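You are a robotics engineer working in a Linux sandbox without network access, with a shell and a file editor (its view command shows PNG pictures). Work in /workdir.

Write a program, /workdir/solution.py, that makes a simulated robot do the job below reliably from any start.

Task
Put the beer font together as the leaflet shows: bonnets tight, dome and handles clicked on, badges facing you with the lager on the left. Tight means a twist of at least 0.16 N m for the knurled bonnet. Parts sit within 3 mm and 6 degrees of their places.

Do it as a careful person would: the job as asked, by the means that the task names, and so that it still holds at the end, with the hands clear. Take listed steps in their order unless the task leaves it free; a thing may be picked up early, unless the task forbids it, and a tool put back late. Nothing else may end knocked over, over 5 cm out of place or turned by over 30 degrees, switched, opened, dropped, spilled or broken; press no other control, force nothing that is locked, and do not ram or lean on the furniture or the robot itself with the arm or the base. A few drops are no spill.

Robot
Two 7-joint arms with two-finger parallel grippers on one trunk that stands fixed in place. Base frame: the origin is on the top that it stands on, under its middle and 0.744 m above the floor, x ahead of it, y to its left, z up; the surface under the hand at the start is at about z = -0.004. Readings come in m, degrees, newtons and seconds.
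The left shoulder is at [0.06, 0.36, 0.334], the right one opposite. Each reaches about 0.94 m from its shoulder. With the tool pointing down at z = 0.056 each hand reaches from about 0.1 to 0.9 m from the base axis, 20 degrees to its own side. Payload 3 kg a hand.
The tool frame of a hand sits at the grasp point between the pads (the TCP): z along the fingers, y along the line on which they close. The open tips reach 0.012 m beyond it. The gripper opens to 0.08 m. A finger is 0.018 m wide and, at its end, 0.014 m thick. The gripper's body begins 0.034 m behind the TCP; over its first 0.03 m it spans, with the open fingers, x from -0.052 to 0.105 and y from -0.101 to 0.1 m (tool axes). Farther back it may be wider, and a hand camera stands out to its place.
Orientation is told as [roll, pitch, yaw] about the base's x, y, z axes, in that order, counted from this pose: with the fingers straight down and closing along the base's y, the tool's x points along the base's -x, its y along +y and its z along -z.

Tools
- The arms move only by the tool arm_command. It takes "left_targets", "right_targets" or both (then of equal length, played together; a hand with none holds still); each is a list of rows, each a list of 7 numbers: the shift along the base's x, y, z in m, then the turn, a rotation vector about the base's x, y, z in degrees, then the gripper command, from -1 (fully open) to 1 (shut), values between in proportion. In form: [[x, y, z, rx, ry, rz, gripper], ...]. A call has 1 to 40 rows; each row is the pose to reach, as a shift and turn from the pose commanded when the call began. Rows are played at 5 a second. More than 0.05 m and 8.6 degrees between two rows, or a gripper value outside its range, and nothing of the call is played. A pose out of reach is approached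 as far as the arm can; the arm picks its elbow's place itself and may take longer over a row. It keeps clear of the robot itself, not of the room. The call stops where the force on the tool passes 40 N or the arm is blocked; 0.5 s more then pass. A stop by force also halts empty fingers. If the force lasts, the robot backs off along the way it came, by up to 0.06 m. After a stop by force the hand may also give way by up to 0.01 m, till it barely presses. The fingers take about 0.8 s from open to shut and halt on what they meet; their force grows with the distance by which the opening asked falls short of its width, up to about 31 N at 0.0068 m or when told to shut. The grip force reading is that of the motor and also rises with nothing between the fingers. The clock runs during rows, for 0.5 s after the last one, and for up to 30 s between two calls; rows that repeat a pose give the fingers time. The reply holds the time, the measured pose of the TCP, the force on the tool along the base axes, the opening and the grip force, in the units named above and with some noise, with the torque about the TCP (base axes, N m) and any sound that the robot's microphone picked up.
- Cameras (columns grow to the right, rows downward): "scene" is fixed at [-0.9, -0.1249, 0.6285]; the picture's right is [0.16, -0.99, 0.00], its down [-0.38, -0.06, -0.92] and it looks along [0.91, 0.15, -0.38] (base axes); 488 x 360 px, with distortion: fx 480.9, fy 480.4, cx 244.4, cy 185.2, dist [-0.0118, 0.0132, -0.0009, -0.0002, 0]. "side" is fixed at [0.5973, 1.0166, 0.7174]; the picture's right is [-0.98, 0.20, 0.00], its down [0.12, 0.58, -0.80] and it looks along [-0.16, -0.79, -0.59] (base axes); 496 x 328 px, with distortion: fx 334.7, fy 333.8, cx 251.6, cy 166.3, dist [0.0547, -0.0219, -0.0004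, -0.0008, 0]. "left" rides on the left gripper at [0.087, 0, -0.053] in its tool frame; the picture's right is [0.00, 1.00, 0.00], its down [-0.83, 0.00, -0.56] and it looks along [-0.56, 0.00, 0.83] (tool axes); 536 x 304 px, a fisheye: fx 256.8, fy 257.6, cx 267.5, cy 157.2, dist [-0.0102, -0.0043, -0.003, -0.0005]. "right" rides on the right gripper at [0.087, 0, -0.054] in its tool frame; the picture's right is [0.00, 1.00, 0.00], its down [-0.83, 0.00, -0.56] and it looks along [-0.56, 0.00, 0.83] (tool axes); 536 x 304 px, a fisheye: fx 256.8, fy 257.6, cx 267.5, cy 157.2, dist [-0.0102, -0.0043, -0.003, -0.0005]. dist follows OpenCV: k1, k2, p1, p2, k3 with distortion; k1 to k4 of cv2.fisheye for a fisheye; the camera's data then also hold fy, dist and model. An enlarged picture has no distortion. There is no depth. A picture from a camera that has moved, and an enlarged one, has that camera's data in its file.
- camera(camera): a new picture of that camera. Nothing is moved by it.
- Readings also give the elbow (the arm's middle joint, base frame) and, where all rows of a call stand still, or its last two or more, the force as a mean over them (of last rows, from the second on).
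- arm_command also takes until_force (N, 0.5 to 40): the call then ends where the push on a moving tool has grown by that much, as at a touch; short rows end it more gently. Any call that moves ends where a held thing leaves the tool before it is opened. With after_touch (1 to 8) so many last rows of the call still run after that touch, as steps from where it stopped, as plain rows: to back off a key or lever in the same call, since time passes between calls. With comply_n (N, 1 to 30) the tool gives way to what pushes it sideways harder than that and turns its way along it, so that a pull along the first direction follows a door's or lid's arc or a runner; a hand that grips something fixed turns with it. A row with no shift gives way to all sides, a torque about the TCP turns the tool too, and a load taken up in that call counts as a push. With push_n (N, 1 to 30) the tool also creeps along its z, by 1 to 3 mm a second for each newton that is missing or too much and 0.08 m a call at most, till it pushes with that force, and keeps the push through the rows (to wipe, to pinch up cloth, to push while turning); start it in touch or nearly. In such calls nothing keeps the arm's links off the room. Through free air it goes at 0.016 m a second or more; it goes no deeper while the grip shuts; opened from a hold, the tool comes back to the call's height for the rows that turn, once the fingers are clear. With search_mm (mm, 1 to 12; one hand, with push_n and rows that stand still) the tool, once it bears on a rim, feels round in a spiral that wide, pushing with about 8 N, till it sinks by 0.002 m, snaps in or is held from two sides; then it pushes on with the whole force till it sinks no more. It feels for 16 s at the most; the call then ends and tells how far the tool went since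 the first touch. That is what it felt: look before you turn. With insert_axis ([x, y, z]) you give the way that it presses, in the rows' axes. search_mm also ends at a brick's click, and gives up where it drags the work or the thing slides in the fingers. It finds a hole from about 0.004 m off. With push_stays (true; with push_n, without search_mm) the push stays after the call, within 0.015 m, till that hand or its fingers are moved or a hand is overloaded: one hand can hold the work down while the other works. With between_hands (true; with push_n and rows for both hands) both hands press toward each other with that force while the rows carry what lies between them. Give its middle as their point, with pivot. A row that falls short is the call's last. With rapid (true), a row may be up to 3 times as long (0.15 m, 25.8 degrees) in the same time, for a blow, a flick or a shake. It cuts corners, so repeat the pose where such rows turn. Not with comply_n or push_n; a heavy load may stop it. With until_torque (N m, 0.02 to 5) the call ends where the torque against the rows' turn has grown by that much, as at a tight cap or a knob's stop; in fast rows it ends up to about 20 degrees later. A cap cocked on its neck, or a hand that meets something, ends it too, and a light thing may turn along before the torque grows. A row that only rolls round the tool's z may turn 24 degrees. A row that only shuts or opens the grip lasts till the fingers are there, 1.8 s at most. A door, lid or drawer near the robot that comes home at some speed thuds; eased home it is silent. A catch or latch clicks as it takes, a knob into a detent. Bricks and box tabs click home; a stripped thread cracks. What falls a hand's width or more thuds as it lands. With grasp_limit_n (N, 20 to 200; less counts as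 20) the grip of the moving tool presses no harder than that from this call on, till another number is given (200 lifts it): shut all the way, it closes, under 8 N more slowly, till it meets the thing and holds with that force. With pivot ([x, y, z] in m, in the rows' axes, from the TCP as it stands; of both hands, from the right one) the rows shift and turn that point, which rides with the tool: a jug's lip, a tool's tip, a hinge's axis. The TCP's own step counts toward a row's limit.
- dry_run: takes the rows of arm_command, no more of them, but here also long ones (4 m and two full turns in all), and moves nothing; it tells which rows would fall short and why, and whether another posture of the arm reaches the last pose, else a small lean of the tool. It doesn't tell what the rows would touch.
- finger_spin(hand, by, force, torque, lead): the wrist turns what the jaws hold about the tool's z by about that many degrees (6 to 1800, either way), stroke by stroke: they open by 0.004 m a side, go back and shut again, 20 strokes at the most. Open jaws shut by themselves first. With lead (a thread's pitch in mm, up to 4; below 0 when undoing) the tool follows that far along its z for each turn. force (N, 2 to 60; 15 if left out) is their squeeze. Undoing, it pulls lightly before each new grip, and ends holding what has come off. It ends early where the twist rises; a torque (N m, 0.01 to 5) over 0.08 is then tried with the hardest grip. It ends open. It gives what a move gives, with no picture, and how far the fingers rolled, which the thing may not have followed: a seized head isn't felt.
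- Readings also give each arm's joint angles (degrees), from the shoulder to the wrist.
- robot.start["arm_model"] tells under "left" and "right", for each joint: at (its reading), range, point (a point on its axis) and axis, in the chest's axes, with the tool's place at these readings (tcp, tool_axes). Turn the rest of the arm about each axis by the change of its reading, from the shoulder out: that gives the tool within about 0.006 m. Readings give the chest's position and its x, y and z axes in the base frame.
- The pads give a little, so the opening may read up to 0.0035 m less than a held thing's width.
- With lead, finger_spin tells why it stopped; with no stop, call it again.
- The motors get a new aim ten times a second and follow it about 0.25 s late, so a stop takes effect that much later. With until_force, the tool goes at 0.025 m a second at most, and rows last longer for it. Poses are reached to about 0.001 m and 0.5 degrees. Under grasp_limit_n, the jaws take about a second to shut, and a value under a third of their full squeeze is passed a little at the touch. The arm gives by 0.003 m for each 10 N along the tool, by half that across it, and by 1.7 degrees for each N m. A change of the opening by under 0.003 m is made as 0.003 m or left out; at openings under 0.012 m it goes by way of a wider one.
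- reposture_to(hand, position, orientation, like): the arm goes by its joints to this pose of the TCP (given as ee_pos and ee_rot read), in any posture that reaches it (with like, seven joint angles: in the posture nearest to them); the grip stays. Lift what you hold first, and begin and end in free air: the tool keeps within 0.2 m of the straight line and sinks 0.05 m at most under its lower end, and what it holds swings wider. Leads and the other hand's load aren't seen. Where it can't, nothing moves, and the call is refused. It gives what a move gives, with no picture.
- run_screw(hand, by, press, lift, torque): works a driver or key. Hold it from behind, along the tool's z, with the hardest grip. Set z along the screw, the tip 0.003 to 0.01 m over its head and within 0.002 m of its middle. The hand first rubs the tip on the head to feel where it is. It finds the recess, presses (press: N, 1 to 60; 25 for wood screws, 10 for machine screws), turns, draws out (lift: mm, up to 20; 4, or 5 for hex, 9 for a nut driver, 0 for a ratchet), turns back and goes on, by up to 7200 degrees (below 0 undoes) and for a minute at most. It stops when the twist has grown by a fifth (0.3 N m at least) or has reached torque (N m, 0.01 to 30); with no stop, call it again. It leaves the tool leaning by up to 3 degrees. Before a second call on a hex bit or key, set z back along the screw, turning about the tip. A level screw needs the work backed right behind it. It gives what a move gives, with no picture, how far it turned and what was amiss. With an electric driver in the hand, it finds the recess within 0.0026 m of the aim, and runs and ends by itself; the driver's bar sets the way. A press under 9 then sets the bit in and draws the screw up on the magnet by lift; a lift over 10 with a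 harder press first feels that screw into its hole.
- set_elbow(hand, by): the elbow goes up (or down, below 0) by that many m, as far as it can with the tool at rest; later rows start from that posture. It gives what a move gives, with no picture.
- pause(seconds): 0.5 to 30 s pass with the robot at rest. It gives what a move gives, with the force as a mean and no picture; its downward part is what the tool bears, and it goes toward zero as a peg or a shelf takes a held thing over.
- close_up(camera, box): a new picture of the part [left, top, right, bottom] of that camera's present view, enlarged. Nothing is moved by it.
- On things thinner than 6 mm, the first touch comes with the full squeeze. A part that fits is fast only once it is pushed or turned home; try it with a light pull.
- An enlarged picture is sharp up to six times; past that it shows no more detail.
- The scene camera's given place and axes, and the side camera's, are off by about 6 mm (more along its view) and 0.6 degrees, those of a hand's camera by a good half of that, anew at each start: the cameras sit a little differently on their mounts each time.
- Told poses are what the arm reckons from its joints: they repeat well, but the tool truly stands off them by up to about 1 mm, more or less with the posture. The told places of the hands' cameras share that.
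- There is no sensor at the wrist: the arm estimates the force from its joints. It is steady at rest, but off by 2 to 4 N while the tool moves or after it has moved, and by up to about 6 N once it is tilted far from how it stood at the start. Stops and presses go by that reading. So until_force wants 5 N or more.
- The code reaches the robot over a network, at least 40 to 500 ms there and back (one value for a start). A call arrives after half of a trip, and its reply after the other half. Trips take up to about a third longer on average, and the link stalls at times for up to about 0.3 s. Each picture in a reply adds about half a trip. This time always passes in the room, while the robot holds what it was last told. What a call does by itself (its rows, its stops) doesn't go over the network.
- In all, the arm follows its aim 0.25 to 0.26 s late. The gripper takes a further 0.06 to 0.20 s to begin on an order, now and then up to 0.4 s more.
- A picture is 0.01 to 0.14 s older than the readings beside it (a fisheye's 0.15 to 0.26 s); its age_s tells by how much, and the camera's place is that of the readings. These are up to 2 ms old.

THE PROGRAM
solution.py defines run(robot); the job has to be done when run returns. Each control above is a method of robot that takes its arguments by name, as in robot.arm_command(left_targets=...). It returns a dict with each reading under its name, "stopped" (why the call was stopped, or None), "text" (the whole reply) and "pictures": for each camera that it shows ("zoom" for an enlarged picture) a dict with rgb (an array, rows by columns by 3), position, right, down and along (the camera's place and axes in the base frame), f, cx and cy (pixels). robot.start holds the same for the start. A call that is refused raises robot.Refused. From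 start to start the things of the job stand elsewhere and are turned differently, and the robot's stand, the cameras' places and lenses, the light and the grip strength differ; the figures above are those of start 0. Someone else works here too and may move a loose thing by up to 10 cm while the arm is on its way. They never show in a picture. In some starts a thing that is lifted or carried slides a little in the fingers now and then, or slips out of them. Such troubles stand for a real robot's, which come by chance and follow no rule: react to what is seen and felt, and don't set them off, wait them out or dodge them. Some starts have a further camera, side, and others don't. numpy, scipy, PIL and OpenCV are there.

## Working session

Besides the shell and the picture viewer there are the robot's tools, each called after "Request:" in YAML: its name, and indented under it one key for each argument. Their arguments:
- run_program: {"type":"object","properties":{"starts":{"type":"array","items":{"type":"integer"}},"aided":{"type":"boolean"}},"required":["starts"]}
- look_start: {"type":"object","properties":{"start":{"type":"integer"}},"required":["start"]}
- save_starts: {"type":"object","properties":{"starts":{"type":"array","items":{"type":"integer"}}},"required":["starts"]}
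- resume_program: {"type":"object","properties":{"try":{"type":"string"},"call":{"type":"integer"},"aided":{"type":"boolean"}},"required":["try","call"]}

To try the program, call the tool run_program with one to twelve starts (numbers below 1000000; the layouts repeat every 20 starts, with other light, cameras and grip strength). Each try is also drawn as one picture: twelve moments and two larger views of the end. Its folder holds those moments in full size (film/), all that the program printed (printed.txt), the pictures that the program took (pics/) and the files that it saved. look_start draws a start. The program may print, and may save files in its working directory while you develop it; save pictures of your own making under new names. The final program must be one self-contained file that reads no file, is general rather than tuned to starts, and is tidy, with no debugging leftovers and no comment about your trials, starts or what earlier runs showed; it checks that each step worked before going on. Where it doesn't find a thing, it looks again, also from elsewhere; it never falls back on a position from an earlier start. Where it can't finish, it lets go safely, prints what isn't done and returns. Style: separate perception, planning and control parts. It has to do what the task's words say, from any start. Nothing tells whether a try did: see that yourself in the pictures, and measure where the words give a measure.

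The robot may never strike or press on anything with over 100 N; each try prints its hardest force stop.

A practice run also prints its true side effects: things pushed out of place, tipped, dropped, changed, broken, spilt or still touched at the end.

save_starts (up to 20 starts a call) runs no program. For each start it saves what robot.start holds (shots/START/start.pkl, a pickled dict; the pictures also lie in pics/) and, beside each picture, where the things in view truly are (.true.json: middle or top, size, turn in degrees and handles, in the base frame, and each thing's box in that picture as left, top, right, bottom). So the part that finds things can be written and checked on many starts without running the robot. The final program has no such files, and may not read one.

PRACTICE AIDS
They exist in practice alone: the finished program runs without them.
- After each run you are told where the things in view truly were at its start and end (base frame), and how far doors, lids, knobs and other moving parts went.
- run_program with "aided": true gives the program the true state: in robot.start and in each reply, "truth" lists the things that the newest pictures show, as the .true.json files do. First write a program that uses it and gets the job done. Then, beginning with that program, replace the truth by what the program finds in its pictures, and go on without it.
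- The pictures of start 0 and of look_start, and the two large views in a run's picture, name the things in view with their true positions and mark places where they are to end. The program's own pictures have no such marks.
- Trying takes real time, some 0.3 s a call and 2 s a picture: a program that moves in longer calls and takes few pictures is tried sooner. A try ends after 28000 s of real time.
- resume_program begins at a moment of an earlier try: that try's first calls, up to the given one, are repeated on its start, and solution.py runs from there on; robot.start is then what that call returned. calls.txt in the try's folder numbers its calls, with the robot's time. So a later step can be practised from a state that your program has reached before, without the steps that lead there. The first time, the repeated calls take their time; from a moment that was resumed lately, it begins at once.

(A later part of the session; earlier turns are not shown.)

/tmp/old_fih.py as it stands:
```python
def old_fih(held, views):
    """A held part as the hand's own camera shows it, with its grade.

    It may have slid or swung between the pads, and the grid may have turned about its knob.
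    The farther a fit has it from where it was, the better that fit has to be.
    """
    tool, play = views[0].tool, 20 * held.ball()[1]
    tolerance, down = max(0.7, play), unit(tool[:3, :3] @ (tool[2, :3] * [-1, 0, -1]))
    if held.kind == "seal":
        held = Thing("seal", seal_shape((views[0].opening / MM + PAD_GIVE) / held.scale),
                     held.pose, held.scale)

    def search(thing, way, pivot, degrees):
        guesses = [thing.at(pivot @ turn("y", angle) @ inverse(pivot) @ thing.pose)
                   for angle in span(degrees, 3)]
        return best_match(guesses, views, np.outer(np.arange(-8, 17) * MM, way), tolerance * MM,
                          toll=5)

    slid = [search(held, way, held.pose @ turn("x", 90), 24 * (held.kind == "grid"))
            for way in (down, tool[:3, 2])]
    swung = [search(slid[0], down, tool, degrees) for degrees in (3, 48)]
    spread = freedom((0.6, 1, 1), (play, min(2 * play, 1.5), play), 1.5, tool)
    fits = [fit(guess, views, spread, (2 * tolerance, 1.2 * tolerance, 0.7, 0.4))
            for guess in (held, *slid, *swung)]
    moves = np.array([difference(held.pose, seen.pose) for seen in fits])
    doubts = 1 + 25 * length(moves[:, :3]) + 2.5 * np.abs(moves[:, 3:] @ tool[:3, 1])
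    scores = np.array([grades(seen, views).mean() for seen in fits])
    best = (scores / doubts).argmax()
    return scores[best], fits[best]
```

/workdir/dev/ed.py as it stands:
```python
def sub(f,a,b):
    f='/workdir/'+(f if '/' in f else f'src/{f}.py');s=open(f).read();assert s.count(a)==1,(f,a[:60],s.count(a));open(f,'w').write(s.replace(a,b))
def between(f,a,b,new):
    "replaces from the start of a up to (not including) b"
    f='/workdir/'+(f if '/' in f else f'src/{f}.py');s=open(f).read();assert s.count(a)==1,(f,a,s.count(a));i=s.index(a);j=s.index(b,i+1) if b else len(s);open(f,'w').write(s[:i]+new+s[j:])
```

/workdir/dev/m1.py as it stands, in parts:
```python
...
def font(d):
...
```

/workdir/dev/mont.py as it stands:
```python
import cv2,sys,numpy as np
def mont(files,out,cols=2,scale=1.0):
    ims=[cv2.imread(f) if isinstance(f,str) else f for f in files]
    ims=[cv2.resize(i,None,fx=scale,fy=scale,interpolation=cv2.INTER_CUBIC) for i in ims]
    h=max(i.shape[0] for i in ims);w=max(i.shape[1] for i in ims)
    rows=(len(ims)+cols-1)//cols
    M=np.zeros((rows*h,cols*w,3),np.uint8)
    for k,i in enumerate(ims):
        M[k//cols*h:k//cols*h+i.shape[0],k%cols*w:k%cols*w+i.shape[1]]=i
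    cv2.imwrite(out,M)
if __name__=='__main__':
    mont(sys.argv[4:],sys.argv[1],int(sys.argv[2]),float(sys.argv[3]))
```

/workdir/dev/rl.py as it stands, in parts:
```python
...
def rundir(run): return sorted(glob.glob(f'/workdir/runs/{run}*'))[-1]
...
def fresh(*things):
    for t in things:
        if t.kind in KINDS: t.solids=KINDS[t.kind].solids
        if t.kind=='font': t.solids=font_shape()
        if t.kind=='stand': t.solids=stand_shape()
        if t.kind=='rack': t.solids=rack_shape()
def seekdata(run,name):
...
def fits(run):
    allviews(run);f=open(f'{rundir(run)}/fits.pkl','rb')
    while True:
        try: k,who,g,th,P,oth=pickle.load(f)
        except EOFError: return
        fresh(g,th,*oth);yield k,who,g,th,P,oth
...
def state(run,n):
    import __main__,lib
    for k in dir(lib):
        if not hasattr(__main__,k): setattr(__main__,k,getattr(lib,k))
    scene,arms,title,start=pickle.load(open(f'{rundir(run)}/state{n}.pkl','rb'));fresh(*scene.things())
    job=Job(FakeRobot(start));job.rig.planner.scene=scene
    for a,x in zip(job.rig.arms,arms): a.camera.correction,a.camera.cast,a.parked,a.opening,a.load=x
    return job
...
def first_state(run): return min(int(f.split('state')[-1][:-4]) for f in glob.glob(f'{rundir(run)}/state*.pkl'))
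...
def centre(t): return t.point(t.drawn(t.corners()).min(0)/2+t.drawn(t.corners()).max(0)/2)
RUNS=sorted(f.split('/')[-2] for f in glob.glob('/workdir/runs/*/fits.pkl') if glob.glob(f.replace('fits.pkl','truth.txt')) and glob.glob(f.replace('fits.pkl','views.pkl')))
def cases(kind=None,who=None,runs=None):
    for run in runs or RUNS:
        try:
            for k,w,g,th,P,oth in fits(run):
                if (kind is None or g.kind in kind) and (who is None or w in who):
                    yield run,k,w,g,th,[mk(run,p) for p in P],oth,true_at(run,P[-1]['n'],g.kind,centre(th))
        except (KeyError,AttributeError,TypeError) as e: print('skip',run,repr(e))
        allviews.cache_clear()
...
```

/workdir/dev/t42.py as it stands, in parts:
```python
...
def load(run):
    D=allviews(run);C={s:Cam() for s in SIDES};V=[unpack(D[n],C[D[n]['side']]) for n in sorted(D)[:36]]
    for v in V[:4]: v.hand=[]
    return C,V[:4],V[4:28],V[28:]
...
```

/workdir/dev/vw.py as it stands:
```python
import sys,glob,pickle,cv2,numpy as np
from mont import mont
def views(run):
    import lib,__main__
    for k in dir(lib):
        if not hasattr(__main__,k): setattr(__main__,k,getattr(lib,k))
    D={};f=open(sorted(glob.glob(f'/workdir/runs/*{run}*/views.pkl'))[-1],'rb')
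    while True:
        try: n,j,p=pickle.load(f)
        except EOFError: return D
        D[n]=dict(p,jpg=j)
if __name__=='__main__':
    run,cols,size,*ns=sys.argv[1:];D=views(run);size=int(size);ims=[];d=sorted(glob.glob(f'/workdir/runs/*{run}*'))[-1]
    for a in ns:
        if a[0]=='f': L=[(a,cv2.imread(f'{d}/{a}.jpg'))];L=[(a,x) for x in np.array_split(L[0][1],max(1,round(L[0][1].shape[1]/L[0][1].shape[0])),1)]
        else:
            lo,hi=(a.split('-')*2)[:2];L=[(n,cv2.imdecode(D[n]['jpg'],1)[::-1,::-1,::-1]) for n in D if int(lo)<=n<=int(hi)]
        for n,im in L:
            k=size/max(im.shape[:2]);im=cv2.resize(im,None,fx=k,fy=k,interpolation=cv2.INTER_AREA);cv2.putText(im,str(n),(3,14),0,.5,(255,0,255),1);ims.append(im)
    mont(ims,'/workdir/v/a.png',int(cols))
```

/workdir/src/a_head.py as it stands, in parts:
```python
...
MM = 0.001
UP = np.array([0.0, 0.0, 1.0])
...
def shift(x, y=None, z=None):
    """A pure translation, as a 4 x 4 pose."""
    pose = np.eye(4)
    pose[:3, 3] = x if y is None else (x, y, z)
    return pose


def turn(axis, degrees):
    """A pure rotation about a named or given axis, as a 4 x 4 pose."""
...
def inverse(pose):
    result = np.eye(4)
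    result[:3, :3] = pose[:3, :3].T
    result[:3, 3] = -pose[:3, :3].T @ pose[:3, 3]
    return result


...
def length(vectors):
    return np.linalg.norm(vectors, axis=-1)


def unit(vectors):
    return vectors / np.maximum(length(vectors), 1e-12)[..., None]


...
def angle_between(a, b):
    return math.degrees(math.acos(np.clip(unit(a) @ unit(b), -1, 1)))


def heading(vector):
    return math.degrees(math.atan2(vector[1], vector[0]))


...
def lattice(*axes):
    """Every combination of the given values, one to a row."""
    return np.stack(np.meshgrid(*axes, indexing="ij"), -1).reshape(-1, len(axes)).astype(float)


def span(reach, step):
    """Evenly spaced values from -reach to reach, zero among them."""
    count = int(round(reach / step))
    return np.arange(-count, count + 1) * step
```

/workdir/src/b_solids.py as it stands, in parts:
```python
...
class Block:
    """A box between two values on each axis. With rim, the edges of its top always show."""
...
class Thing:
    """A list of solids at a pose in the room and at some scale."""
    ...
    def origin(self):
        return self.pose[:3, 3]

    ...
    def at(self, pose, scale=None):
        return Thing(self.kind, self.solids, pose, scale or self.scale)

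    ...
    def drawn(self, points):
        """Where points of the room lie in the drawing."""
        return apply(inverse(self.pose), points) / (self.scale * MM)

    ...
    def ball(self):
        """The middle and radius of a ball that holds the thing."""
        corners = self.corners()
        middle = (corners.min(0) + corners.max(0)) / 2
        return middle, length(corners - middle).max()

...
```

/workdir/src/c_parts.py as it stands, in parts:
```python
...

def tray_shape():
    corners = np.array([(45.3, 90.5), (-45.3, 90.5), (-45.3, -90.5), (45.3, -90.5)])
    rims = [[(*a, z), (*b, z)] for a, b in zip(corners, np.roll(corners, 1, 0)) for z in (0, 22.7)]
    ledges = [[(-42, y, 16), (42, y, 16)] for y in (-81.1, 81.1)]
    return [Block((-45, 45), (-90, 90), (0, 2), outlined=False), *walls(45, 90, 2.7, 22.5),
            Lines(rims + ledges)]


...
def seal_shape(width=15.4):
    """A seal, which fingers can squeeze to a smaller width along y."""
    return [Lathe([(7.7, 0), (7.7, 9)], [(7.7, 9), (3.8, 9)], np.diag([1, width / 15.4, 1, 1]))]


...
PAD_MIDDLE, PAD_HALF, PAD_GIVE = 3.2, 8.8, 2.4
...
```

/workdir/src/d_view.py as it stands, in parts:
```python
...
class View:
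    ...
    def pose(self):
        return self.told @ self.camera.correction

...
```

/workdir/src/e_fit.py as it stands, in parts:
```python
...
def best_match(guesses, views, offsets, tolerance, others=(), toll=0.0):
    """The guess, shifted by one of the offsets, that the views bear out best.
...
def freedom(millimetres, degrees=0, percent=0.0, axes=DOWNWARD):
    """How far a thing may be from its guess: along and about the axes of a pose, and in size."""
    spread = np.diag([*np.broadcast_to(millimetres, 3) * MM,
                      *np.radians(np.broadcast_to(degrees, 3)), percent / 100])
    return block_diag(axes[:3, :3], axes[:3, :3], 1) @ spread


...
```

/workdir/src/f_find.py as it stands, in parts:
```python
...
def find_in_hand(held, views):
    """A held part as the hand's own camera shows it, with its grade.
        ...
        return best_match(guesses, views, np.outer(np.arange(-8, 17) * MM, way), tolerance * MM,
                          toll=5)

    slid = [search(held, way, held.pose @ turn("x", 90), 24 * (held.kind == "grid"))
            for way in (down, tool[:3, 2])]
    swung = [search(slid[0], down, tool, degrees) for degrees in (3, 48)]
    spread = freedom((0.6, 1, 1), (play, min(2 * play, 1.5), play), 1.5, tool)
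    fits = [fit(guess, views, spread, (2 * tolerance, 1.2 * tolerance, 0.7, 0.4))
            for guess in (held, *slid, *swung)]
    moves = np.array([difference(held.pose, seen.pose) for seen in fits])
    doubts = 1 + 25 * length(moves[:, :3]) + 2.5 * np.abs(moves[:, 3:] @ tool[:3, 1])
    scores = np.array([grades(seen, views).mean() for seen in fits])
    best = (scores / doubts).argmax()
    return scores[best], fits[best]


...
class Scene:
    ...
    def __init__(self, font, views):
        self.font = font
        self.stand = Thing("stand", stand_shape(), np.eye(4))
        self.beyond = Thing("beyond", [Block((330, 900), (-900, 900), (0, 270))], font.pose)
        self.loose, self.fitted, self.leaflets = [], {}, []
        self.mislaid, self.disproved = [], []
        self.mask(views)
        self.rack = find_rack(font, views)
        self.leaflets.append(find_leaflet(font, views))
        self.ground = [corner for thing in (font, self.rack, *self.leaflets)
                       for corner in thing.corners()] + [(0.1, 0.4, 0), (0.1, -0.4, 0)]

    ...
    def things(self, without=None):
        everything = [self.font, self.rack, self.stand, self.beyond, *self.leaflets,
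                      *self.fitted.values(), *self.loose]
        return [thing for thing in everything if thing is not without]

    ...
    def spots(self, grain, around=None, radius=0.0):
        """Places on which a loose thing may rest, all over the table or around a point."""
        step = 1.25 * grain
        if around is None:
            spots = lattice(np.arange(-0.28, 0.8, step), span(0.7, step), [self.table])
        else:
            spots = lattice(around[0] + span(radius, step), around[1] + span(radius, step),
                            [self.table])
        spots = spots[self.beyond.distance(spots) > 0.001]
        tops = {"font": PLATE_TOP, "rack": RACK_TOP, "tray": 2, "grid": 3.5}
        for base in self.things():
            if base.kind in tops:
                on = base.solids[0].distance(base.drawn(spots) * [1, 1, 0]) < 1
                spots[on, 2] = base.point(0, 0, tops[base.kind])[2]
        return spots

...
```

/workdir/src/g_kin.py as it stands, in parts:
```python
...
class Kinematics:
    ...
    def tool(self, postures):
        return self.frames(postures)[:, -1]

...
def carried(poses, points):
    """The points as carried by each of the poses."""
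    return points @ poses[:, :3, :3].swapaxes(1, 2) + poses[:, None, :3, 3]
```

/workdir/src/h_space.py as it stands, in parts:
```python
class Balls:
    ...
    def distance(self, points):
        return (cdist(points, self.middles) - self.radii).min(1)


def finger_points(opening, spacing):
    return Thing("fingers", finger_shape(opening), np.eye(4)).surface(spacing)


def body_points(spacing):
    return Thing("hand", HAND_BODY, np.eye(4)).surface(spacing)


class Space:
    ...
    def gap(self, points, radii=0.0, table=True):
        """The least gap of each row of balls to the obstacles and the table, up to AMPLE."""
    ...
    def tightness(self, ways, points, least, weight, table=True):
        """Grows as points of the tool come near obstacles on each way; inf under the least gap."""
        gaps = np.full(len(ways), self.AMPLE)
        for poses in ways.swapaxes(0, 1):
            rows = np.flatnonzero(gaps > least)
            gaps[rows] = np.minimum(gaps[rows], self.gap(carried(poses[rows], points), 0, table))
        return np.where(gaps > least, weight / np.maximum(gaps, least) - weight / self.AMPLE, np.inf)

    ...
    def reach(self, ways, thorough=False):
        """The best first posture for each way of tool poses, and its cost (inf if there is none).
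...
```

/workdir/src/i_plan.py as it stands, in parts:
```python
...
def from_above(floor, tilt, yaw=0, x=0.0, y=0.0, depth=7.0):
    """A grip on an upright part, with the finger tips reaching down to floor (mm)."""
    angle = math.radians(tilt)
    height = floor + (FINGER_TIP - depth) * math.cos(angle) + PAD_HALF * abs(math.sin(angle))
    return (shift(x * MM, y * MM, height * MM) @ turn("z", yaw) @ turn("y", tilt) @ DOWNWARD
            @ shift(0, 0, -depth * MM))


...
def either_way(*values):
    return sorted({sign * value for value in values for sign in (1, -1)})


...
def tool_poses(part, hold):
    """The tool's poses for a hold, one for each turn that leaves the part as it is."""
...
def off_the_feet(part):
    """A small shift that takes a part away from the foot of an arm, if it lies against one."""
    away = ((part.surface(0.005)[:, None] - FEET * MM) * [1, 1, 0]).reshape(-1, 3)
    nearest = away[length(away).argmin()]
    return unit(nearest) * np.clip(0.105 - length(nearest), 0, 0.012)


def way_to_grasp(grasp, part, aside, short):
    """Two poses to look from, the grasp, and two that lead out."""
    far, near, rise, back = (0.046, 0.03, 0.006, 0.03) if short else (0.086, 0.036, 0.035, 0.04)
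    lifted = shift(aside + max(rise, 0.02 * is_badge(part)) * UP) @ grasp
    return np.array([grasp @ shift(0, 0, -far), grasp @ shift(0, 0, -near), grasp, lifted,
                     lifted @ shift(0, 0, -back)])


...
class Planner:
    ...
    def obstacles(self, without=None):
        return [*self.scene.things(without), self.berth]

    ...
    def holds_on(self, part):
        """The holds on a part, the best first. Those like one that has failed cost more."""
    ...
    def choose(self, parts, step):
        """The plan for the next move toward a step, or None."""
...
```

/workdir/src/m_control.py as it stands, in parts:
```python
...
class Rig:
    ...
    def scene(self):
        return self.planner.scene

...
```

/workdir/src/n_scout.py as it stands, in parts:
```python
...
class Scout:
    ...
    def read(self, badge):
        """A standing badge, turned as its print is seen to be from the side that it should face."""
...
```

```bash
cd /workdir/dev && python3 - <<'E'
from ed import *
between('f_find','''    tool, play = views[0].tool, 20 * held.ball()[1]''','''    spread = freedom((0.6, 1, 1)''','''    tool, play = views[0].tool, 20 * held.ball()[1]
    tolerance, down = max(0.7, play), unit(tool[:3, :3] @ (tool[2, :3] * [-1, 0, -1]))
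    if held.kind == "seal":
        held = Thing("seal", seal_shape((views[0].opening / MM + PAD_GIVE) / held.scale),
                     held.pose, held.scale)

    def search(thing, way, pivot, degrees, sideways=0):
        guesses = [thing.at(pivot @ turn("y", angle) @ inverse(pivot) @ thing.pose)
                   for angle in span(degrees, 3)]
        offsets = lattice(range(-8, 17), span(sideways, 1.5)) @ [way, tool[:3, 0]] * MM
        return best_match(guesses, views, offsets, tolerance * MM, toll=5)

    slid = [search(held, way, held.pose @ turn("x", 90), 24 * (held.kind == "grid"))
            for way in (down, tool[:3, 2])]
    swung = [search(slid[0], down, tool, degrees) for degrees in (3, 48)]
    swung.append(search(held, tool[:3, 2], tool, 9, 12))
''')
sub('f_find','''        self.beyond = Thing("beyond", [Block((330, 900), (-900, 900), (0, 270))], font.pose)''','''        self.beyond = Thing("beyond", beyond_shape(), font.pose)''')
sub('f_find','spots = spots[self.beyond.distance(spots) > 0.001]','spots = spots[self.beyond.distance(spots) > 0.018]')
sub('c_parts','''def tray_shape():''','''def beyond_shape():
    """The higher table behind the font's own, and the things on it."""
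    return [Block((348, 900), (-900, 900), (0, 135)), Block((420, 900), (-900, 900), (135, 270))]


def tray_shape():''')
sub('dev/rl.py',"        if t.kind=='rack'","        if t.kind=='beyond': t.solids=beyond_shape()\n        if t.kind=='rack'")
E
cat > t61.py <<'E'
from rl import *
import sys,time
exec(open('/tmp/old_fih.py').read())
runs=[r for r in RUNS if r>='026'][int(sys.argv[1])::2];N=0;T=0
for run,k,w,g,th,V,oth,x in cases(None,['check_load'],runs):
    a=old_fih(g,V);t=time.time();b=find_in_hand(g,V);N+=1;T+=time.time()-t
    if length(centre(a[1])-centre(b[1]))>.0005 or angle_between(a[1].axis,b[1].axis)>1.5:
        print(run,k,g.kind,'old',round(a[0],2),x and ((x['centre']-centre(a[1]))*1e3).round(1),round(angle_between(a[1].axis,UP)),'new',round(b[0],2),x and ((x['centre']-centre(b[1]))*1e3).round(1),round(angle_between(b[1].axis,UP)),x and x.get('tilt',0),flush=True)
print(N,T/N)
E
(python3 t61.py 0 > /tmp/a0 2>&1 & python3 t61.py 1 > /tmp/a1 2>&1; wait); cat /tmp/a0 /tmp/a1
```

```text
026_start13 18 bonnet old 0.46 [ 0.3 -0.2  0.1] 1 new 0.51 [0.8 1.2 0.7] 1 1
026_start15 17 piston old 0.37 [ 0.7  0.3 -1.5] 1 new 0.46 [-1.9 -1.8  1.8] 0 0
029_start17 19 seal old 0.39 [-1.1 -0.3  0.4] 2 new 0.46 [-5.2 -1.3  3.4] 2 0
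029_start17 21 seal old 0.39 [-0.3 -0.2  0.1] 2 new 0.41 [-1.7 -0.6  1.1] 2 2
029_start17 31 seal old 0.4 [-1.6  0.4  0.7] 3 new 0.46 [-5.5 -1.   3.5] 3 0
029_start17 35 seal old 0.42 [-0.7  0.6  0.9] 3 new 0.51 [-5.1  0.5  3.9] 3 0
029_start17 37 seal old 0.49 [-1.7 -0.4  0.6] 3 new 0.52 [-3.1 -0.1  1.5] 3 3
029_start17 46 piston old 0.25 [-0.2  0.5 -1.5] 1 new 0.28 [-1.7 -0.9  2.1] 0 0
029_start17 49 bonnet old 0.31 [-1.2 -0.7  0.2] 1 new 0.32 [-1.8 -1.6  0.9] 1 0
030_start17 4 tray old 0.49 [ 0.1 -0.  -1.3] 0 new 0.51 [-0.4  0.9 -0.6] 0 1
030_start17 20 piston old 0.31 [ 0.7  0.2 -1.3] 1 new 0.33 [-0.   1.   0.4] 1 0
030_start17 37 piston old 0.39 [ 0.3  0.7 -1.7] 0 new 0.41 [ 0.7  0.3 -0. ] 0 0
030_start17 62 handle old 0.24 [ 0.8 -1.1 -0. ] 0 new 0.39 [-0.2 -0.3 -0.2] 4 3
030_start17 70 handle old 0.49 [-0.7 -1.2  0.2] 1 new 0.52 [ 0.4 -2.   0.1] 0 3
033_start20 24 tray old 0.44 [ 0.7 -0.8  2.3] 1 new 0.44 [-0.3 -1.2  2.7] 1 0
033_start23 7 grid old 0.32 [ 4.5 -1.8 -6.5] 3 new 0.41 [ 3.8 -1.5 -2.6] 2 0
033_start23 14 grid old 0.56 [ 1.1 -1.7  0.1] 0 new 0.56 [ 1.3 -1.7 -0.7] 0 0
033_start23 19 seal old 0.42 [ 1.7 -0.3  0.5] 2 new 0.52 [-3.8 -0.4  4.4] 2 0
033_start23 40 piston old 0.03 [ 15.9  11.1 -14.4] 33 new 0.05 [-3.2 -3.3 -4.1] 9 1
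033_start23 71 bonnet old 0.42 [ 0.6 -2.  -0.8] 1 new 0.43 [-0.7 -1.   0.8] 1 0
034_start23 19 piston old 0.39 [ 0.2 -0.4 -0.3] 1 new 0.46 [-1.5 -0.4  1.7] 0 1
034_start23 35 seal old 0.47 [0.8 0.8 1.1] 1 new 0.57 [-3.8  4.2  5.3] 2 1
035_start25 2 tray old 0.51 [0.  0.1 0. ] 3 new 0.51 [ 0.1 -0.  -0.6] 3 1
035_start25 19 piston old 0.6 [ 1.  -0.8  0.1] 94 new 0.64 [-0.7 -0.9  0.8] 94 93
035_start25 28 bonnet old 0.16 [-0.7 -1.1  0.6] 1 new 0.28 [-2.3 -2.9  3.3] 3 180
035_start25 55 bonnet old 0.4 [-0.1 -0.8  0.4] 0 new 0.44 [-0.5 -0.4  1. ] 2 0
035_start25 57 bonnet old 0.3 [1.4 0.6 0.1] 179 new 0.44 [0.6 0.5 2.5] 170 1
035_start29 3 tray old 0.43 [1.6 1.3 0. ] 0 new 0.46 [2.9 2.  0.1] 0 0
035_start29 22 piston old 0.38 [ 0.5  0.3 -1.3] 1 new 0.41 [ 1.3 -0.7  0.1] 1 0
035_start29 32 piston old 0.41 [-0.1 -0.  -2.2] 0 new 0.42 [-0.2 -0.9 -0.9] 0 1
035_start29 52 piston old 0.58 [-0.2 -1.1  0.6] 94 new 0.63 [-0.7  0.5  1.3] 94 94
036_start26 11 lager badge old 0.24 [-1.2  0.7  2.9] 2 new 0.29 [-2.3  2.4  8.6] 1 90
036_start26 16 lager badge old 0.22 [ 1.5 -2.8  0.7] 1 new 0.48 [ 1.1 -1.9 -3.3] 7 91
036_start26 36 lager badge old 0.45 [ 0.2 -2.6 -1.7] 90 new 0.8 [-0.8  2.2  1.3] 90 90
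037_start60 24 piston old 0.37 [-0.3 -0.6 -1.9] 1 new 0.39 [ 0.3 -1.6 -0.6] 1 0
037_start60 57 lager badge old 0.66 [-0.7 -0.4  0.1] 1 new 0.67 [-1.1 -0.8  0.9] 1 0
037_start65 14 seal old 0.35 [-0.7 -0.4  0.2] 0 new 0.39 [-3.3  0.8  1.9] 1 1
037_start65 17 piston old 0.6 [-0.6  0.2  0. ] 93 new 0.62 [-2.2  0.2  0.6] 94 93
037_start68 7 grid old 0.36 [-0.2  1.  -0.5] 2 new 0.5 [-0.1 -0.1  2.3] 9 9
037_start68 17 piston old 0.37 [-0.4  0.4 -2.1] 1 new 0.41 [ 0.9  0.3 -0.7] 1 0
038_start70 32 seal old 0.38 [-1.7 -1.4  0.4] 0 new 0.44 [-2.4 -1.8  1. ] 3 3
038_start70 69 handle old 0.12 [ 5.4 12.9 -5.7] 89 new 0.29 [5.  0.8 5.1] 80 88
038_start70 70 handle old 0.09 [ 4.  12.7 -5.3] 90 new 0.34 [5.5 1.2 5.3] 81 89
038_start72 3 tray old 0.41 [-0.5 -1.8  2.3] 1 new 0.47 [-0.5 -2.7  4.4] 3 1
038_start72 16 seal old 0.49 [-0.4  0.1 -0. ] 1 new 0.52 [-1.8  2.3  1.6] 1 2
038_start74 7 tray old 0.43 [-1.7  1.1  3.4] 1 new 0.46 [-1.8  0.2  3.9] 2 2
038_start74 11 tray old 0.42 [-0.2  1.9  1.4] 1 new 0.47 [-0.2  0.4  1.4] 1 1
038_start74 31 piston old 0.37 [ 0.1  0.2 -0.9] 0 new 0.41 [1.1 0.8 0.2] 1 0
040_start67 10 tray old 0.48 [-0.5  0.7  0.4] 3 new 0.5 [-0.7  2.   1.9] 2 1
040_start67 12 tray old 0.25 [ 5.   5.5 -6.7] 1 new 0.38 [-1.7 -2.1  0.7] 5 6
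040_start67 15 tray old 0.3 [ 3.7 -6.7  0.7] 1 new 0.43 [-0.6  1.1  1.6] 2 1
040_start67 17 tray old 0.4 [-0.1  0.4 -0.3] 1 new 0.47 [ 0.9 -0.7  0.2] 2 1
040_start77 5 tray old 0.43 [0.3 0.2 2.6] 3 new 0.46 [0.3 2.2 0.5] 5 5
040_start77 21 piston old 0.42 [ 0.6  0.1 -0.8] 0 new 0.47 [-0.6  1.4  2.1] 0 0
040_start77 61 cider badge old 0.55 [ 0.2 -0.3  0.7] 0 new 0.67 [ 0.2 -0.3  2.6] 0 1
513 0.2712298922139069
026_start14 7 dome old 0.36 [-0.3  0.8 -0.8] 1 new 0.4 [ 0.2 -0.7 -0.3] 1 0
026_start14 13 tray old 0.45 [ 0.9 -1.6  2.8] 1 new 0.5 [-0.8 -1.6  3.3] 1 0
026_start14 17 tray old 0.45 [-1.3 -0.4  0.3] 2 new 0.47 [-3.  -0.3  0.4] 2 1
029_start16 56 lager badge old 0.57 [ 0.8 -1.2 -0.5] 1 new 0.61 [1.  0.1 0.3] 0 0
029_start16 61 cider badge old 0.58 [ 0.3 -0.8 -0.3] 1 new 0.63 [0.4 0.2 0.2] 1 1
029_start18 8 tray old 0.2 [ 3.1  5.9 -9.2] 22 new 0.31 [ -0.3  -1.9 -16.9] 16 5
029_start18 33 bonnet old 0.49 [-1.6  0.  -1.1] 1 new 0.51 [-1.2  1.2 -0.2] 0 0
030_start19 18 seal old 0.27 [-0.2 -0.9 -1.5] 0 new 0.36 [-2.6  0.5  1. ] 0 2
030_start19 36 piston old 0.47 [-1.1  1.5 -3.7] 1 new 0.51 [ 0.3  1.2 -2.1] 1 1
030_start21 4 tray old 0.4 [ 0.4 -3.7 -0.8] 1 new 0.54 [ 0.  -1.8 -0.5] 1 2
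030_start21 17 piston old 0.45 [ 0.9 -0.6 -2.2] 1 new 0.49 [-0.3 -0.6 -0.9] 1 1
030_start21 19 piston old 0.44 [ 0.1 -0.5 -1.6] 0 new 0.47 [-1.1  0.1 -0.1] 0 1
030_start21 63 handle old 0.32 [ 2.5 -4.8  0.4] 88 new 0.74 [-0.8  0.7  3. ] 85 89
033_start24 5 tray old 0.5 [-0.8 -0.4  0.2] 5 new 0.5 [-1.1 -0.8  0.5] 5 5
033_start24 28 tray old 0.44 [0.5 0.9 0.7] 0 new 0.56 [0.5 1.2 1.9] 3 4
033_start24 30 tray old 0.43 [-0.1  0.   2.3] 1 new 0.46 [0.5 0.6 1.7] 1 1
034_start22 32 piston old 0.38 [-0.6  0.3 -0.3] 1 new 0.4 [-1.5  0.8  1.6] 0 1
034_start24 2 handle old 0.11 [  2.1   5.7 -13.9] 129 new 0.18 [-0.9  0.6 -2.4] 94 88
034_start24 3 handle old 0.12 [-3.9 -0.3  7.7] 88 new 0.33 [-1.2 -1.1 -1.6] 96 90
034_start24 15 seal old 0.44 [-0.3  0.5 -0.1] 1 new 0.48 [-1.5  1.   1. ] 1 0
035_start28 7 grid old 0.34 [-0.5  1.5 -0.2] 2 new 0.53 [-0.3  0.6  2. ] 9 9
035_start28 19 piston old 0.39 [-0.9 -0.4 -1.3] 1 new 0.43 [ 0.3 -0.7  0.2] 2 0
035_start28 39 piston old 0.38 [ 0.5  0.1 -1.4] 0 new 0.4 [ 1.1 -0.9 -0.2] 1 0
035_start31 19 piston old 0.43 [ 0.8  0.2 -1.6] 1 new 0.46 [-0.3 -0.3 -0.1] 1 1
035_start31 21 piston old 0.5 [ 0.5  0.8 -1.3] 1 new 0.53 [ 0.5 -0.2 -0.3] 1 1
036_start35 9 lager badge old 0.6 [-0.2 -0.4  1.5] 0 new 0.61 [-0.3  1.   2.2] 0 0
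036_start35 11 lager badge old 0.62 [0.3 0.7 1.5] 1 new 0.67 [0.2 1.7 2.1] 0 0
036_start35 16 cider badge old 0.58 [-0.4  0.1  0.2] 1 new 0.6 [-0.4  1.4  0.9] 0 0
036_start35 30 cider badge old 0.59 [-0.9 -0.7  2.2] 1 new 0.62 [-1.3 -0.7  3.5] 1 0
037_start64 2 handle old 0.05 [ 2.7  8.7 17.1] 90 new 0.12 [-1.3  2.1 -2.4] 97 88
037_start64 3 handle old 0.07 [-4.7 -0.3  8.4] 90 new 0.2 [-2.3 -1.5 -2.4] 99 91
037_start64 15 seal old 0.5 [ 0.9 -0.4  0.7] 1 new 0.52 [-1.8  0.7  2.6] 1 0
037_start64 35 piston old 0.39 [ 0.2  0.1 -1.6] 0 new 0.44 [0.1 0.3 0. ] 0 1
037_start66 20 grid old 0.37 [-0.1 -0.6 -0.1] 0 new 0.37 [ 0.1 -0.9 -0.4] 0 0
037_start66 23 seal old 0.43 [-0.2 -0.4  0.4] 1 new 0.46 [-1.4  0.4  1.4] 1 1
037_start66 28 piston old 0.42 [ 0.1 -0.3  0.1] 1 new 0.43 [0.9 0.1 1.6] 0 0
037_start66 35 bonnet old 0.33 [-0.9  0.6  1.1] 0 new 0.37 [-2.1  0.8  2. ] 0 0
037_start69 36 piston old 0.45 [ 0.4 -0.3 -0.5] 0 new 0.47 [-0.2 -0.9  1. ] 0 0
038_start71 34 piston old 0.34 [-0.4 -0.4 -1. ] 1 new 0.39 [0.7 0.6 0.7] 1 1
038_start71 44 dome old 0.45 [ 0.  -0.4  0.9] 0 new 0.51 [ 1.2 -1.8  1.5] 1 0
038_start73 17 piston old 0.28 [ 0.7  0.  -1.4] 1 new 0.29 [ 0.3 -1.  -0.2] 1 0
038_start73 19 piston old 0.32 [ 0.1 -0.1 -1.4] 1 new 0.35 [ 1.2 -0.9 -0. ] 1 1
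038_start75 18 seal old 0.36 [ 0.1 -0.1  0.2] 3 new 0.37 [-1.1  0.5  1.2] 3 1
038_start75 23 piston old 0.36 [ 0.1 -0.  -1.8] 0 new 0.38 [ 0.4 -1.1 -0.6] 0 1
038_start75 36 piston old 0.5 [ 0.4  0.1 -0.9] 1 new 0.57 [ 0.8 -1.2  0.1] 1 1
040_start76 20 seal old 0.34 [ 0.3 -0.3  0.5] 2 new 0.36 [ 0.7 -1.6  1.5] 2 0
040_start76 22 seal old 0.41 [-0.7 -0.   0.1] 0 new 0.46 [-3.2  0.8  2.2] 0 2
040_start76 42 piston old 0.38 [ 0.4 -0.  -1.7] 1 new 0.4 [-1.  -0.6 -0.2] 1 1
040_start81 15 seal old 0.38 [ 1.9 -1.1 -1.2] 3 new 0.4 [-0.4  0.2  0.8] 3 2
040_start81 18 piston old 0.36 [ 0.6 -0.3 -1.2] 1 new 0.39 [-1.2 -0.4  0.9] 0 1
040_start81 28 seal old 0.46 [-0.1  0.5 -0.4] 2 new 0.53 [-1.  -4.4  2.3] 2 1
040_start81 48 lager badge old 0.61 [ 0.8  0.7 -0.2] 0 new 0.64 [0.8 1.5 0.6] 1 0
511 0.2476679508933349
```

```bash
cd /workdir/dev && python3 - <<'E'
from ed import *
sub('f_find','''    swung.append(search(held, tool[:3, 2], tool, 9, 12))
''','''    sidled = search(held, tool[:3, 2], tool, 9, 12)
''')
sub('f_find','''            for guess in (held, *slid, *swung)]''','''            for guess in (held, *slid, *swung, sidled)]''')
sub('f_find','''    best = (scores / doubts).argmax()
    return scores[best], fits[best]''','''    best = (scores / doubts)[:-1].argmax()
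    if scores[-1] > 1.35 * scores[best] + 0.01 and held.kind != "seal":
        best = -1
    return scores[best], fits[best]''')
E
cat > t62.py <<'E'
from rl import *
import sys,time
run=sys.argv[1];job=state(run,first_state(run));P=job.rig.planner
for n in sys.argv[2:]:
    P.scene,step=pickle.load(open(f'{rundir(run)}/scene{n}.pkl','rb'));fresh(*P.scene.things())
    parts=[p for p in P.scene.loose if p.kind==step.kind];t=time.time()
    r=P.choose(parts,step)
    print(n,step.title,[p.origin.round(3) for p in parts],r and (r.arm.side,r.hold.cost,r.hold.width,r.approach.cost,r.approach.opening,r.approach.poses[2].round(3),r.stopover and r.stopover.pose[:3,3]),round(time.time()-t))
E
python3 t62.py 040_start81 619 634 & python3 vw.py 040_start67 4 320 424-438; wait
```

```text
619 right handle [array([ 0.703, -0.164,  0.007])] ('right', np.float64(7.1), np.float64(0.07309148012452485), np.float64(3.916779958331592), np.float64(0.07709148012452485), array([[-0.88 , -0.227,  0.417,  0.702],
       [-0.216,  0.974,  0.075, -0.202],
       [-0.423, -0.024, -0.906,  0.012],
       [ 0.   ,  0.   ,  0.   ,  1.   ]]), array([ 0.598, -0.088,  0.009])) 14
634 right handle [array([ 0.708, -0.164,  0.003])] ('right', np.float64(7.55), np.float64(0.07309148012452485), np.float64(4.255166886329523), np.float64(0.07709148012452485), array([[-0.825, -0.242,  0.511,  0.709],
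       [-0.27 ,  0.963,  0.019, -0.2  ],
       [-0.496, -0.122, -0.859,  0.015],
       [ 0.   ,  0.   ,  0.   ,  1.   ]]), array([ 0.562, -0.152,  0.009])) 14
```

View /workdir/v/a.png

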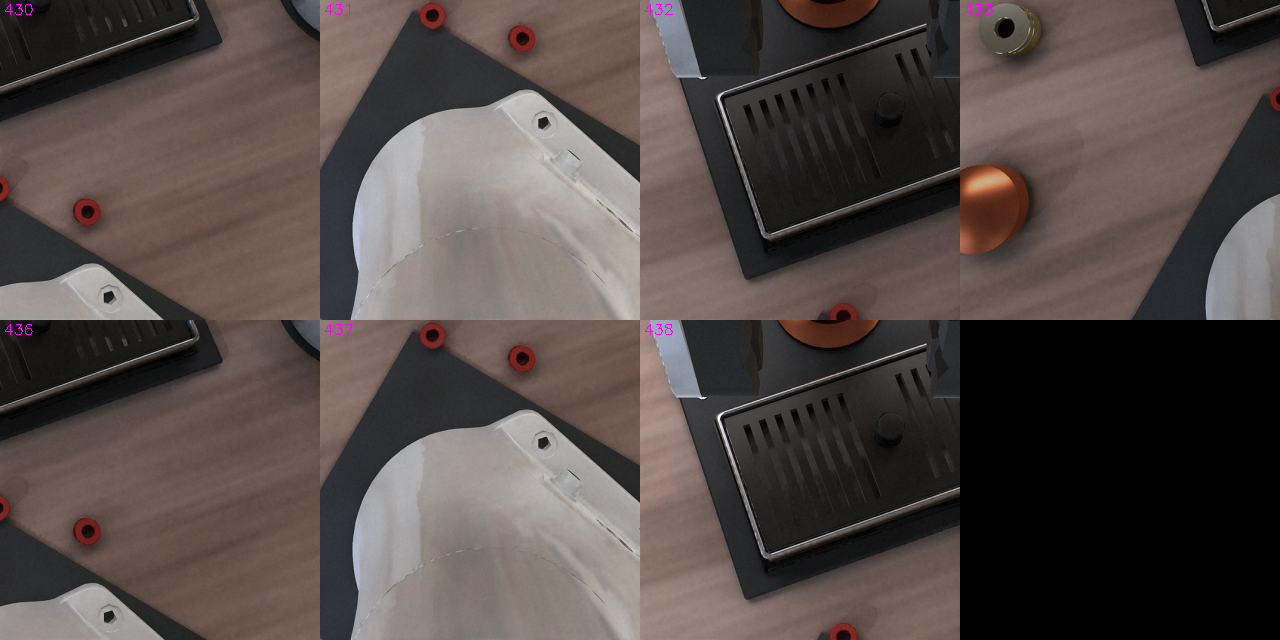

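```bash
cd /workdir/dev && cat > t63.py <<'E'
from rl import *
import sys,time
run='040_start67';job=state(run,first_state(run));P=job.rig.planner
P.scene,step=pickle.load(open(f'{rundir(run)}/scene421.pkl','rb'));fresh(*P.scene.things())
S=P.scene;print(S.font.origin,heading(S.font.pose[:3,0]),S.table)
for part in [p for p in S.loose if p.kind=='seal']:
    print('seal',part.origin,S.font.drawn(part.origin))
    for arm in P.arms:
        space=P.space(arm,without=part)
        for h in P.holds_on(part):
            T=tool_poses(part,h);T=T[(T[:,2,2]<.3)&(abs(T[:,2,1])<.55)]
            if not len(T): continue
            gb=space.gap(carried(T,body_points(.014)));gf=space.gap(carried(T,finger_points(h.width+.004,.005)),0,False)
            ok=(gb>.003)&(gf>.0008)
            if not ok.any(): 
                if arm.side=='left': print(' ',round(angle_between(h.grip[:3,2],-UP)*np.sign(h.grip[2,0]+1e-9)),'no room',(gb>.003).sum(),(gf>.0008).sum())
                continue
            q,c=space.reach(T[ok][:,None],True)
            W=np.array([way_to_grasp(t,part,off_the_feet(part),True) for t in T[ok]]);q2,c2=space.reach(W,True);hb=space.tightness(W,body_points(.014),.003,.01)
            print(' ',arm.side,round(angle_between(h.grip[:3,2],-UP)*np.sign(h.grip[2,0]+1e-9)),round(h.cost,1),'room',ok.sum(),'yaws',[round(heading(t[:3,0])) for t in T[ok]],'reach',np.isfinite(c).sum(),'way',np.isfinite(c2).sum(),np.isfinite(hb).sum(),q[c.argmin()].round() if np.isfinite(c).any() else '')
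E
python3 t63.py
```

```text
[ 0.266  0.069 -0.001] -40.12159594527277 -0.0009473432989796656
seal [ 0.144  0.257 -0.002] [-204.128   62.8     -0.742]
  0 no room 0 18
  10 no room 0 17
  -10 no room 0 17
  20 no room 0 14
  -20 no room 0 14
  30 no room 0 14
  -30 no room 0 7
  40 no room 0 7
  50 no room 0 6
  60 no room 0 5
  -90 no room 0 0
  -75 no room 0 0
  -60 no room 0 0
  -45 no room 0 0
  45 no room 0 0
  60 no room 0 0
  75 no room 0 0
  90 no room 0 0
seal [ 0.085  0.241 -0.002] [-237.059   14.734   -0.672]
  0 no room 0 10
  10 no room 0 9
  -10 no room 0 9
  20 no room 0 7
  -20 no room 0 7
  30 no room 0 9
  -30 no room 0 8
  40 no room 0 9
  50 no room 0 11
  60 no room 0 12
  -90 no room 0 0
  -75 no room 0 0
  -60 no room 0 0
  -45 no room 0 0
  45 no room 0 0
  60 no room 0 0
  75 no room 0 0
  90 no room 0 0
```

```bash
cd /workdir/dev && sed -i 's/scene421/scene95/' t63.py && python3 t63.py | grep -v "no room 0 0"
```

```text
[ 0.266  0.069 -0.001] -40.12159594527277 -0.0009473432989796656
seal [ 0.144  0.257 -0.002] [-204.128   62.8     -0.742]
  0 no room 0 18
  10 no room 0 17
  -10 no room 0 17
  20 no room 0 14
  -20 no room 0 14
  30 no room 0 14
  -30 no room 0 7
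  40 no room 0 7
  50 no room 0 6
  60 no room 0 5
seal [ 0.085  0.241 -0.002] [-237.059   14.734   -0.672]
  0 no room 0 10
  10 no room 0 9
  -10 no room 0 9
  20 no room 0 7
  -20 no room 0 7
  30 no room 0 9
  -30 no room 0 8
  40 no room 0 9
  50 no room 0 11
  60 no room 0 12
```

```bash
cd /workdir/dev && cat > t64.py <<'E'
from rl import *
import sys,time
run='040_start67';job=state(run,first_state(run));P=job.rig.planner
for sc in (95,421):
  P.scene,step=pickle.load(open(f'{rundir(run)}/scene{sc}.pkl','rb'));fresh(*P.scene.things())
  S=P.scene;B=body_points(.014)
  for part in [p for p in S.loose if p.kind=='seal']:
    print(sc,'seal',part.origin)
    obs=[o for o in P.obstacles(part) if o.distance(part.origin[None])[0]<.25]
    for roll in (0,8,16,30):
      L=lattice(range(0,360,4),range(-30,66,5),either_way(roll));
      T=np.array([shift(part.origin)@turn('z',y)@turn('x',r)@from_above(4+abs(r)*.3,t,depth=7) for y,t,r in L])
      pts=carried(T,B);G=np.array([o.distance(pts.reshape(-1,3)).reshape(len(T),-1).min(1) for o in obs]+[pts[...,2].min(1)-S.table])
      g=G.min(0);names=[o.kind for o in obs]+['table']
      ok=np.flatnonzero(g>-.002)
      cs=[P.space(a,without=part).reach(T[ok][:,None],True)[1] if len(ok) else [] for a in P.arms]
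      print('  roll',roll,'n',(g>0).sum(),(g>.003).sum(),'reach',[int(np.isfinite(c).sum()) for c in cs])
      for i in np.argsort(-g)[:2]: print('     ',L[i],{n:round(float(x*1e3),1) for n,x in zip(names,G[:,i]) if x<.015})
      for a,c in zip(P.arms,cs):
        if np.isfinite(c).any():
          k=ok[np.isfinite(c)];i=k[g[k].argmax()];print('      best reachable',a.side,L[i],{n:round(float(x*1e3),1) for n,x in zip(names,G[:,i]) if x<.015},c[list(ok).index(i)])
E
time python3 t64.py
```

```text
95 seal [ 0.144  0.257 -0.002]
  roll 0 n 59 9 reach [191, 229]
      [128. -25.   0.] {'font': 10.4, 'berth': 7.0}
      [132. -25.   0.] {'font': 10.4, 'berth': 6.9}
      best reachable left [352.  50.   0.] {'font': 1.9, 'berth': 2.5, 'table': 8.4} 1.2968005671575715
      best reachable right [108. -25.   0.] {'font': 10.4, 'berth': 2.5} 1.4038855509606734
  roll 8 n 136 36 reach [417, 578]
      [100. -25.   8.] {'font': 10.4, 'berth': 7.8}
      [156. -25.  -8.] {'font': 8.2, 'berth': 7.4}
      best reachable left [356.  45.   8.] {'font': 3.3, 'berth': 3.1, 'table': 13.8} 2.411055262440475
      best reachable right [128. -25.  -8.] {'font': 10.4, 'berth': 7.1} 1.486156333978409
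  roll 16 n 114 40 reach [368, 512]
      [108. -25.  16.] {'font': 10.0, 'berth': 12.8, 'table': 14.1}
      [100. -25.  16.] {'font': 10.0, 'berth': 11.3, 'table': 14.1}
      best reachable left [140. -25.  16.] {'font': 9.2, 'berth': 4.9, 'table': 14.1} 6.284770891730289
      best reachable right [140. -25. -16.] {'font': 9.6, 'berth': 9.6, 'table': 14.1} 1.3006478691400565
  roll 30 n 0 0 reach [73, 50]
      [216.   0. -30.] {'font': 0.0, 'stand': 8.5, 'berth': 0.0, 'table': -0.2}
      [216.   0.  30.] {'stand': 0.0, 'berth': 0.0, 'table': -0.2}
      best reachable left [92.  0. 30.] {'font': 4.4, 'berth': 0.0, 'table': -0.2} 2.9280637149921027
      best reachable right [128.   0. -30.] {'stand': 10.5, 'berth': 0.0, 'table': -0.2} 1.874937552360849
95 seal [ 0.085  0.241 -0.002]
  roll 0 n 13 0 reach [105, 259]
      [272.  55.   0.] {'font': 5.4, 'berth': 3.8, 'table': 1.8}
      [276.  55.   0.] {'font': 3.3, 'berth': 4.9, 'table': 1.8}
      best reachable left [276.  55.   0.] {'font': 3.3, 'berth': 4.9, 'table': 1.8} 1.8145812959903034
      best reachable right [ 92. -30.   0.] {'font': 0.6, 'berth': 0.7, 'table': 7.2} 2.3684392136429517
  roll 8 n 38 0 reach [289, 593]
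      [316.  50.   8.] {'font': 2.6, 'berth': 2.4, 'table': 8.3}
      [248.  50.  -8.] {'font': 2.3, 'stand': 8.2, 'berth': 2.4, 'table': 8.3}
      best reachable left [248.  50.  -8.] {'font': 2.3, 'stand': 8.2, 'berth': 2.4, 'table': 8.3} 1.959985558406855
      best reachable right [248.  50.  -8.] {'font': 2.3, 'stand': 8.2, 'berth': 2.4, 'table': 8.3} 4.928335052350371
  roll 16 n 39 6 reach [368, 800]
      [ 72. -30.  16.] {'font': 4.9, 'stand': 11.9, 'berth': 5.1, 'table': 7.1}
      [ 76. -30.  16.] {'font': 4.9, 'stand': 15.0, 'berth': 9.0, 'table': 7.1}
      best reachable left [  0. -30.  16.] {'stand': 0.0, 'berth': 0.0, 'table': 7.1} 3.504942377389514
      best reachable right [128. -25. -16.] {'font': 10.0, 'berth': 3.4, 'table': 14.2} 2.467278942946256
  roll 30 n 0 0 reach [58, 134]
      [216.   0. -30.] {'font': 0.1, 'stand': 0.0, 'berth': 0.0, 'table': -0.1}
      [216.   0.  30.] {'stand': 0.0, 'berth': 0.0, 'table': -0.1}
      best reachable left [88.  0. 30.] {'font': 0.0, 'stand': 11.6, 'berth': 0.0, 'table': -0.1} 3.9190942504834365
      best reachable right [ 0.  0. 30.] {'font': 0.0, 'stand': 0.0, 'berth': 0.0, 'table': -0.1} 2.9859790072902057
421 seal [ 0.144  0.257 -0.002]
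  roll 0 n 1 0 reach [191, 229]
      [168. -30.   0.] {'font': 0.6, 'tray': 0.5, 'grid': 4.4, 'berth': 3.5, 'table': 7.1}
      [232. -10.   0.] {'stand': 0.0, 'berth': 0.0}
      best reachable left [ 0. 20.  0.] {'stand': 3.7, 'tray': 11.7, 'grid': 8.3, 'berth': 0.0} 1.9986777473728234
      best reachable right [ 0. 15.  0.] {'stand': 0.0, 'tray': 14.2, 'grid': 8.7, 'berth': 0.0} 1.2007114036244566
  roll 8 n 1 0 reach [437, 573]
      [164. -20.  -8.] {'tray': 0.4, 'grid': 2.4, 'berth': 0.8}
      [232.  20.   8.] {'stand': 0.0, 'berth': 0.0}
      best reachable left [0. 5. 8.] {'stand': 0.0, 'tray': 9.3, 'grid': 4.9, 'berth': 0.0} 3.043672650201031
      best reachable right [0. 5. 8.] {'stand': 0.0, 'tray': 9.3, 'grid': 4.9, 'berth': 0.0} 1.2886767189017672
  roll 16 n 0 0 reach [357, 498]
      [192.  30.  16.] {'stand': 0.0, 'berth': 0.0, 'table': 11.3}
      [192.   5. -16.] {'stand': 0.0, 'tray': 1.2, 'grid': 0.0, 'berth': 0.0}
      best reachable left [  0. -10.  16.] {'font': 10.1, 'stand': 0.0, 'tray': 0.0, 'grid': 0.0, 'berth': 0.0} 3.46612482904068
      best reachable right [  0. -10.  16.] {'font': 10.1, 'stand': 0.0, 'tray': 0.0, 'grid': 0.0, 'berth': 0.0} 1.4852880470689696
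  roll 30 n 0 0 reach [64, 51]
      [216.   0. -30.] {'font': 0.0, 'stand': 8.5, 'tray': 0.0, 'grid': 0.0, 'berth': 0.0, 'table': -0.2}
      [216.   0.  30.] {'stand': 0.0, 'berth': 0.0, 'table': -0.2}
      best reachable left [80.  0. 30.] {'font': 0.0, 'stand': 10.4, 'tray': 0.0, 'grid': 0.0, 'berth': 0.0, 'table': -0.2} 4.677761338896435
      best reachable right [128.   0. -30.] {'stand': 10.5, 'grid': 11.2, 'berth': 0.0, 'table': -0.2} 1.874937552360849
421 seal [ 0.085  0.241 -0.002]
  roll 0 n 0 0 reach [112, 253]
      [232. -15.   0.] {'stand': 0.0, 'berth': 0.0}
      [232.  50.   0.] {'font': 10.4, 'stand': 0.0, 'tray': 2.4, 'grid': 1.4, 'berth': 0.0, 'table': 8.5}
      best reachable left [ 0. 35.  0.] {'stand': 0.0, 'tray': 4.0, 'grid': 5.8, 'berth': 0.0} 2.739017314719463
      best reachable right [ 0. 30.  0.] {'stand': 0.0, 'tray': 6.3, 'grid': 9.0, 'berth': 0.0} 1.5648726126983683
  roll 8 n 4 0 reach [281, 590]
      [272.  55.   8.] {'font': 9.8, 'tray': 2.5, 'grid': 5.7, 'berth': 3.7, 'table': 1.7}
      [268.  55.   8.] {'font': 12.4, 'tray': 2.5, 'grid': 5.4, 'berth': 2.1, 'table': 1.7}
      best reachable left [ 0. 25.  8.] {'stand': 0.0, 'tray': 2.7, 'grid': 0.0, 'berth': 0.0} 4.371939590076032
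      best reachable right [ 0. 15.  8.] {'stand': 0.0, 'tray': 2.0, 'grid': 5.1, 'berth': 0.0} 1.5158061159354352
  roll 16 n 7 2 reach [386, 773]
      [320.  40.  16.] {'font': 12.8, 'tray': 6.1, 'grid': 9.7, 'berth': 3.8, 'table': 5.0}
      [316.  40.  16.] {'font': 14.2, 'tray': 6.6, 'grid': 10.7, 'berth': 3.2, 'table': 5.0}
      best reachable left [  0. -30.  16.] {'stand': 0.0, 'berth': 0.0, 'table': 7.1} 3.6141207810123728
      best reachable right [  0. -25.  16.] {'stand': 0.0, 'berth': 0.0, 'table': 14.2} 4.060034930725747
  roll 30 n 0 0 reach [52, 132]
      [216.   0. -30.] {'font': 0.1, 'stand': 0.0, 'tray': 0.0, 'grid': 0.0, 'berth': 0.0, 'table': -0.1}
      [216.   0.  30.] {'stand': 0.0, 'berth': 0.0, 'table': -0.1}
      best reachable left [88.  0. 30.] {'font': 0.0, 'stand': 11.6, 'tray': 0.0, 'grid': 0.0, 'berth': 0.0, 'table': -0.1} 4.619509806998467
      best reachable right [ 0.  0. 30.] {'font': 0.0, 'stand': 0.0, 'tray': 0.0, 'grid': 0.0, 'berth': 0.0, 'table': -0.1} 2.990838754938847
real	3m54.429s
user	3m21.036s
sys	0m32.698s
```

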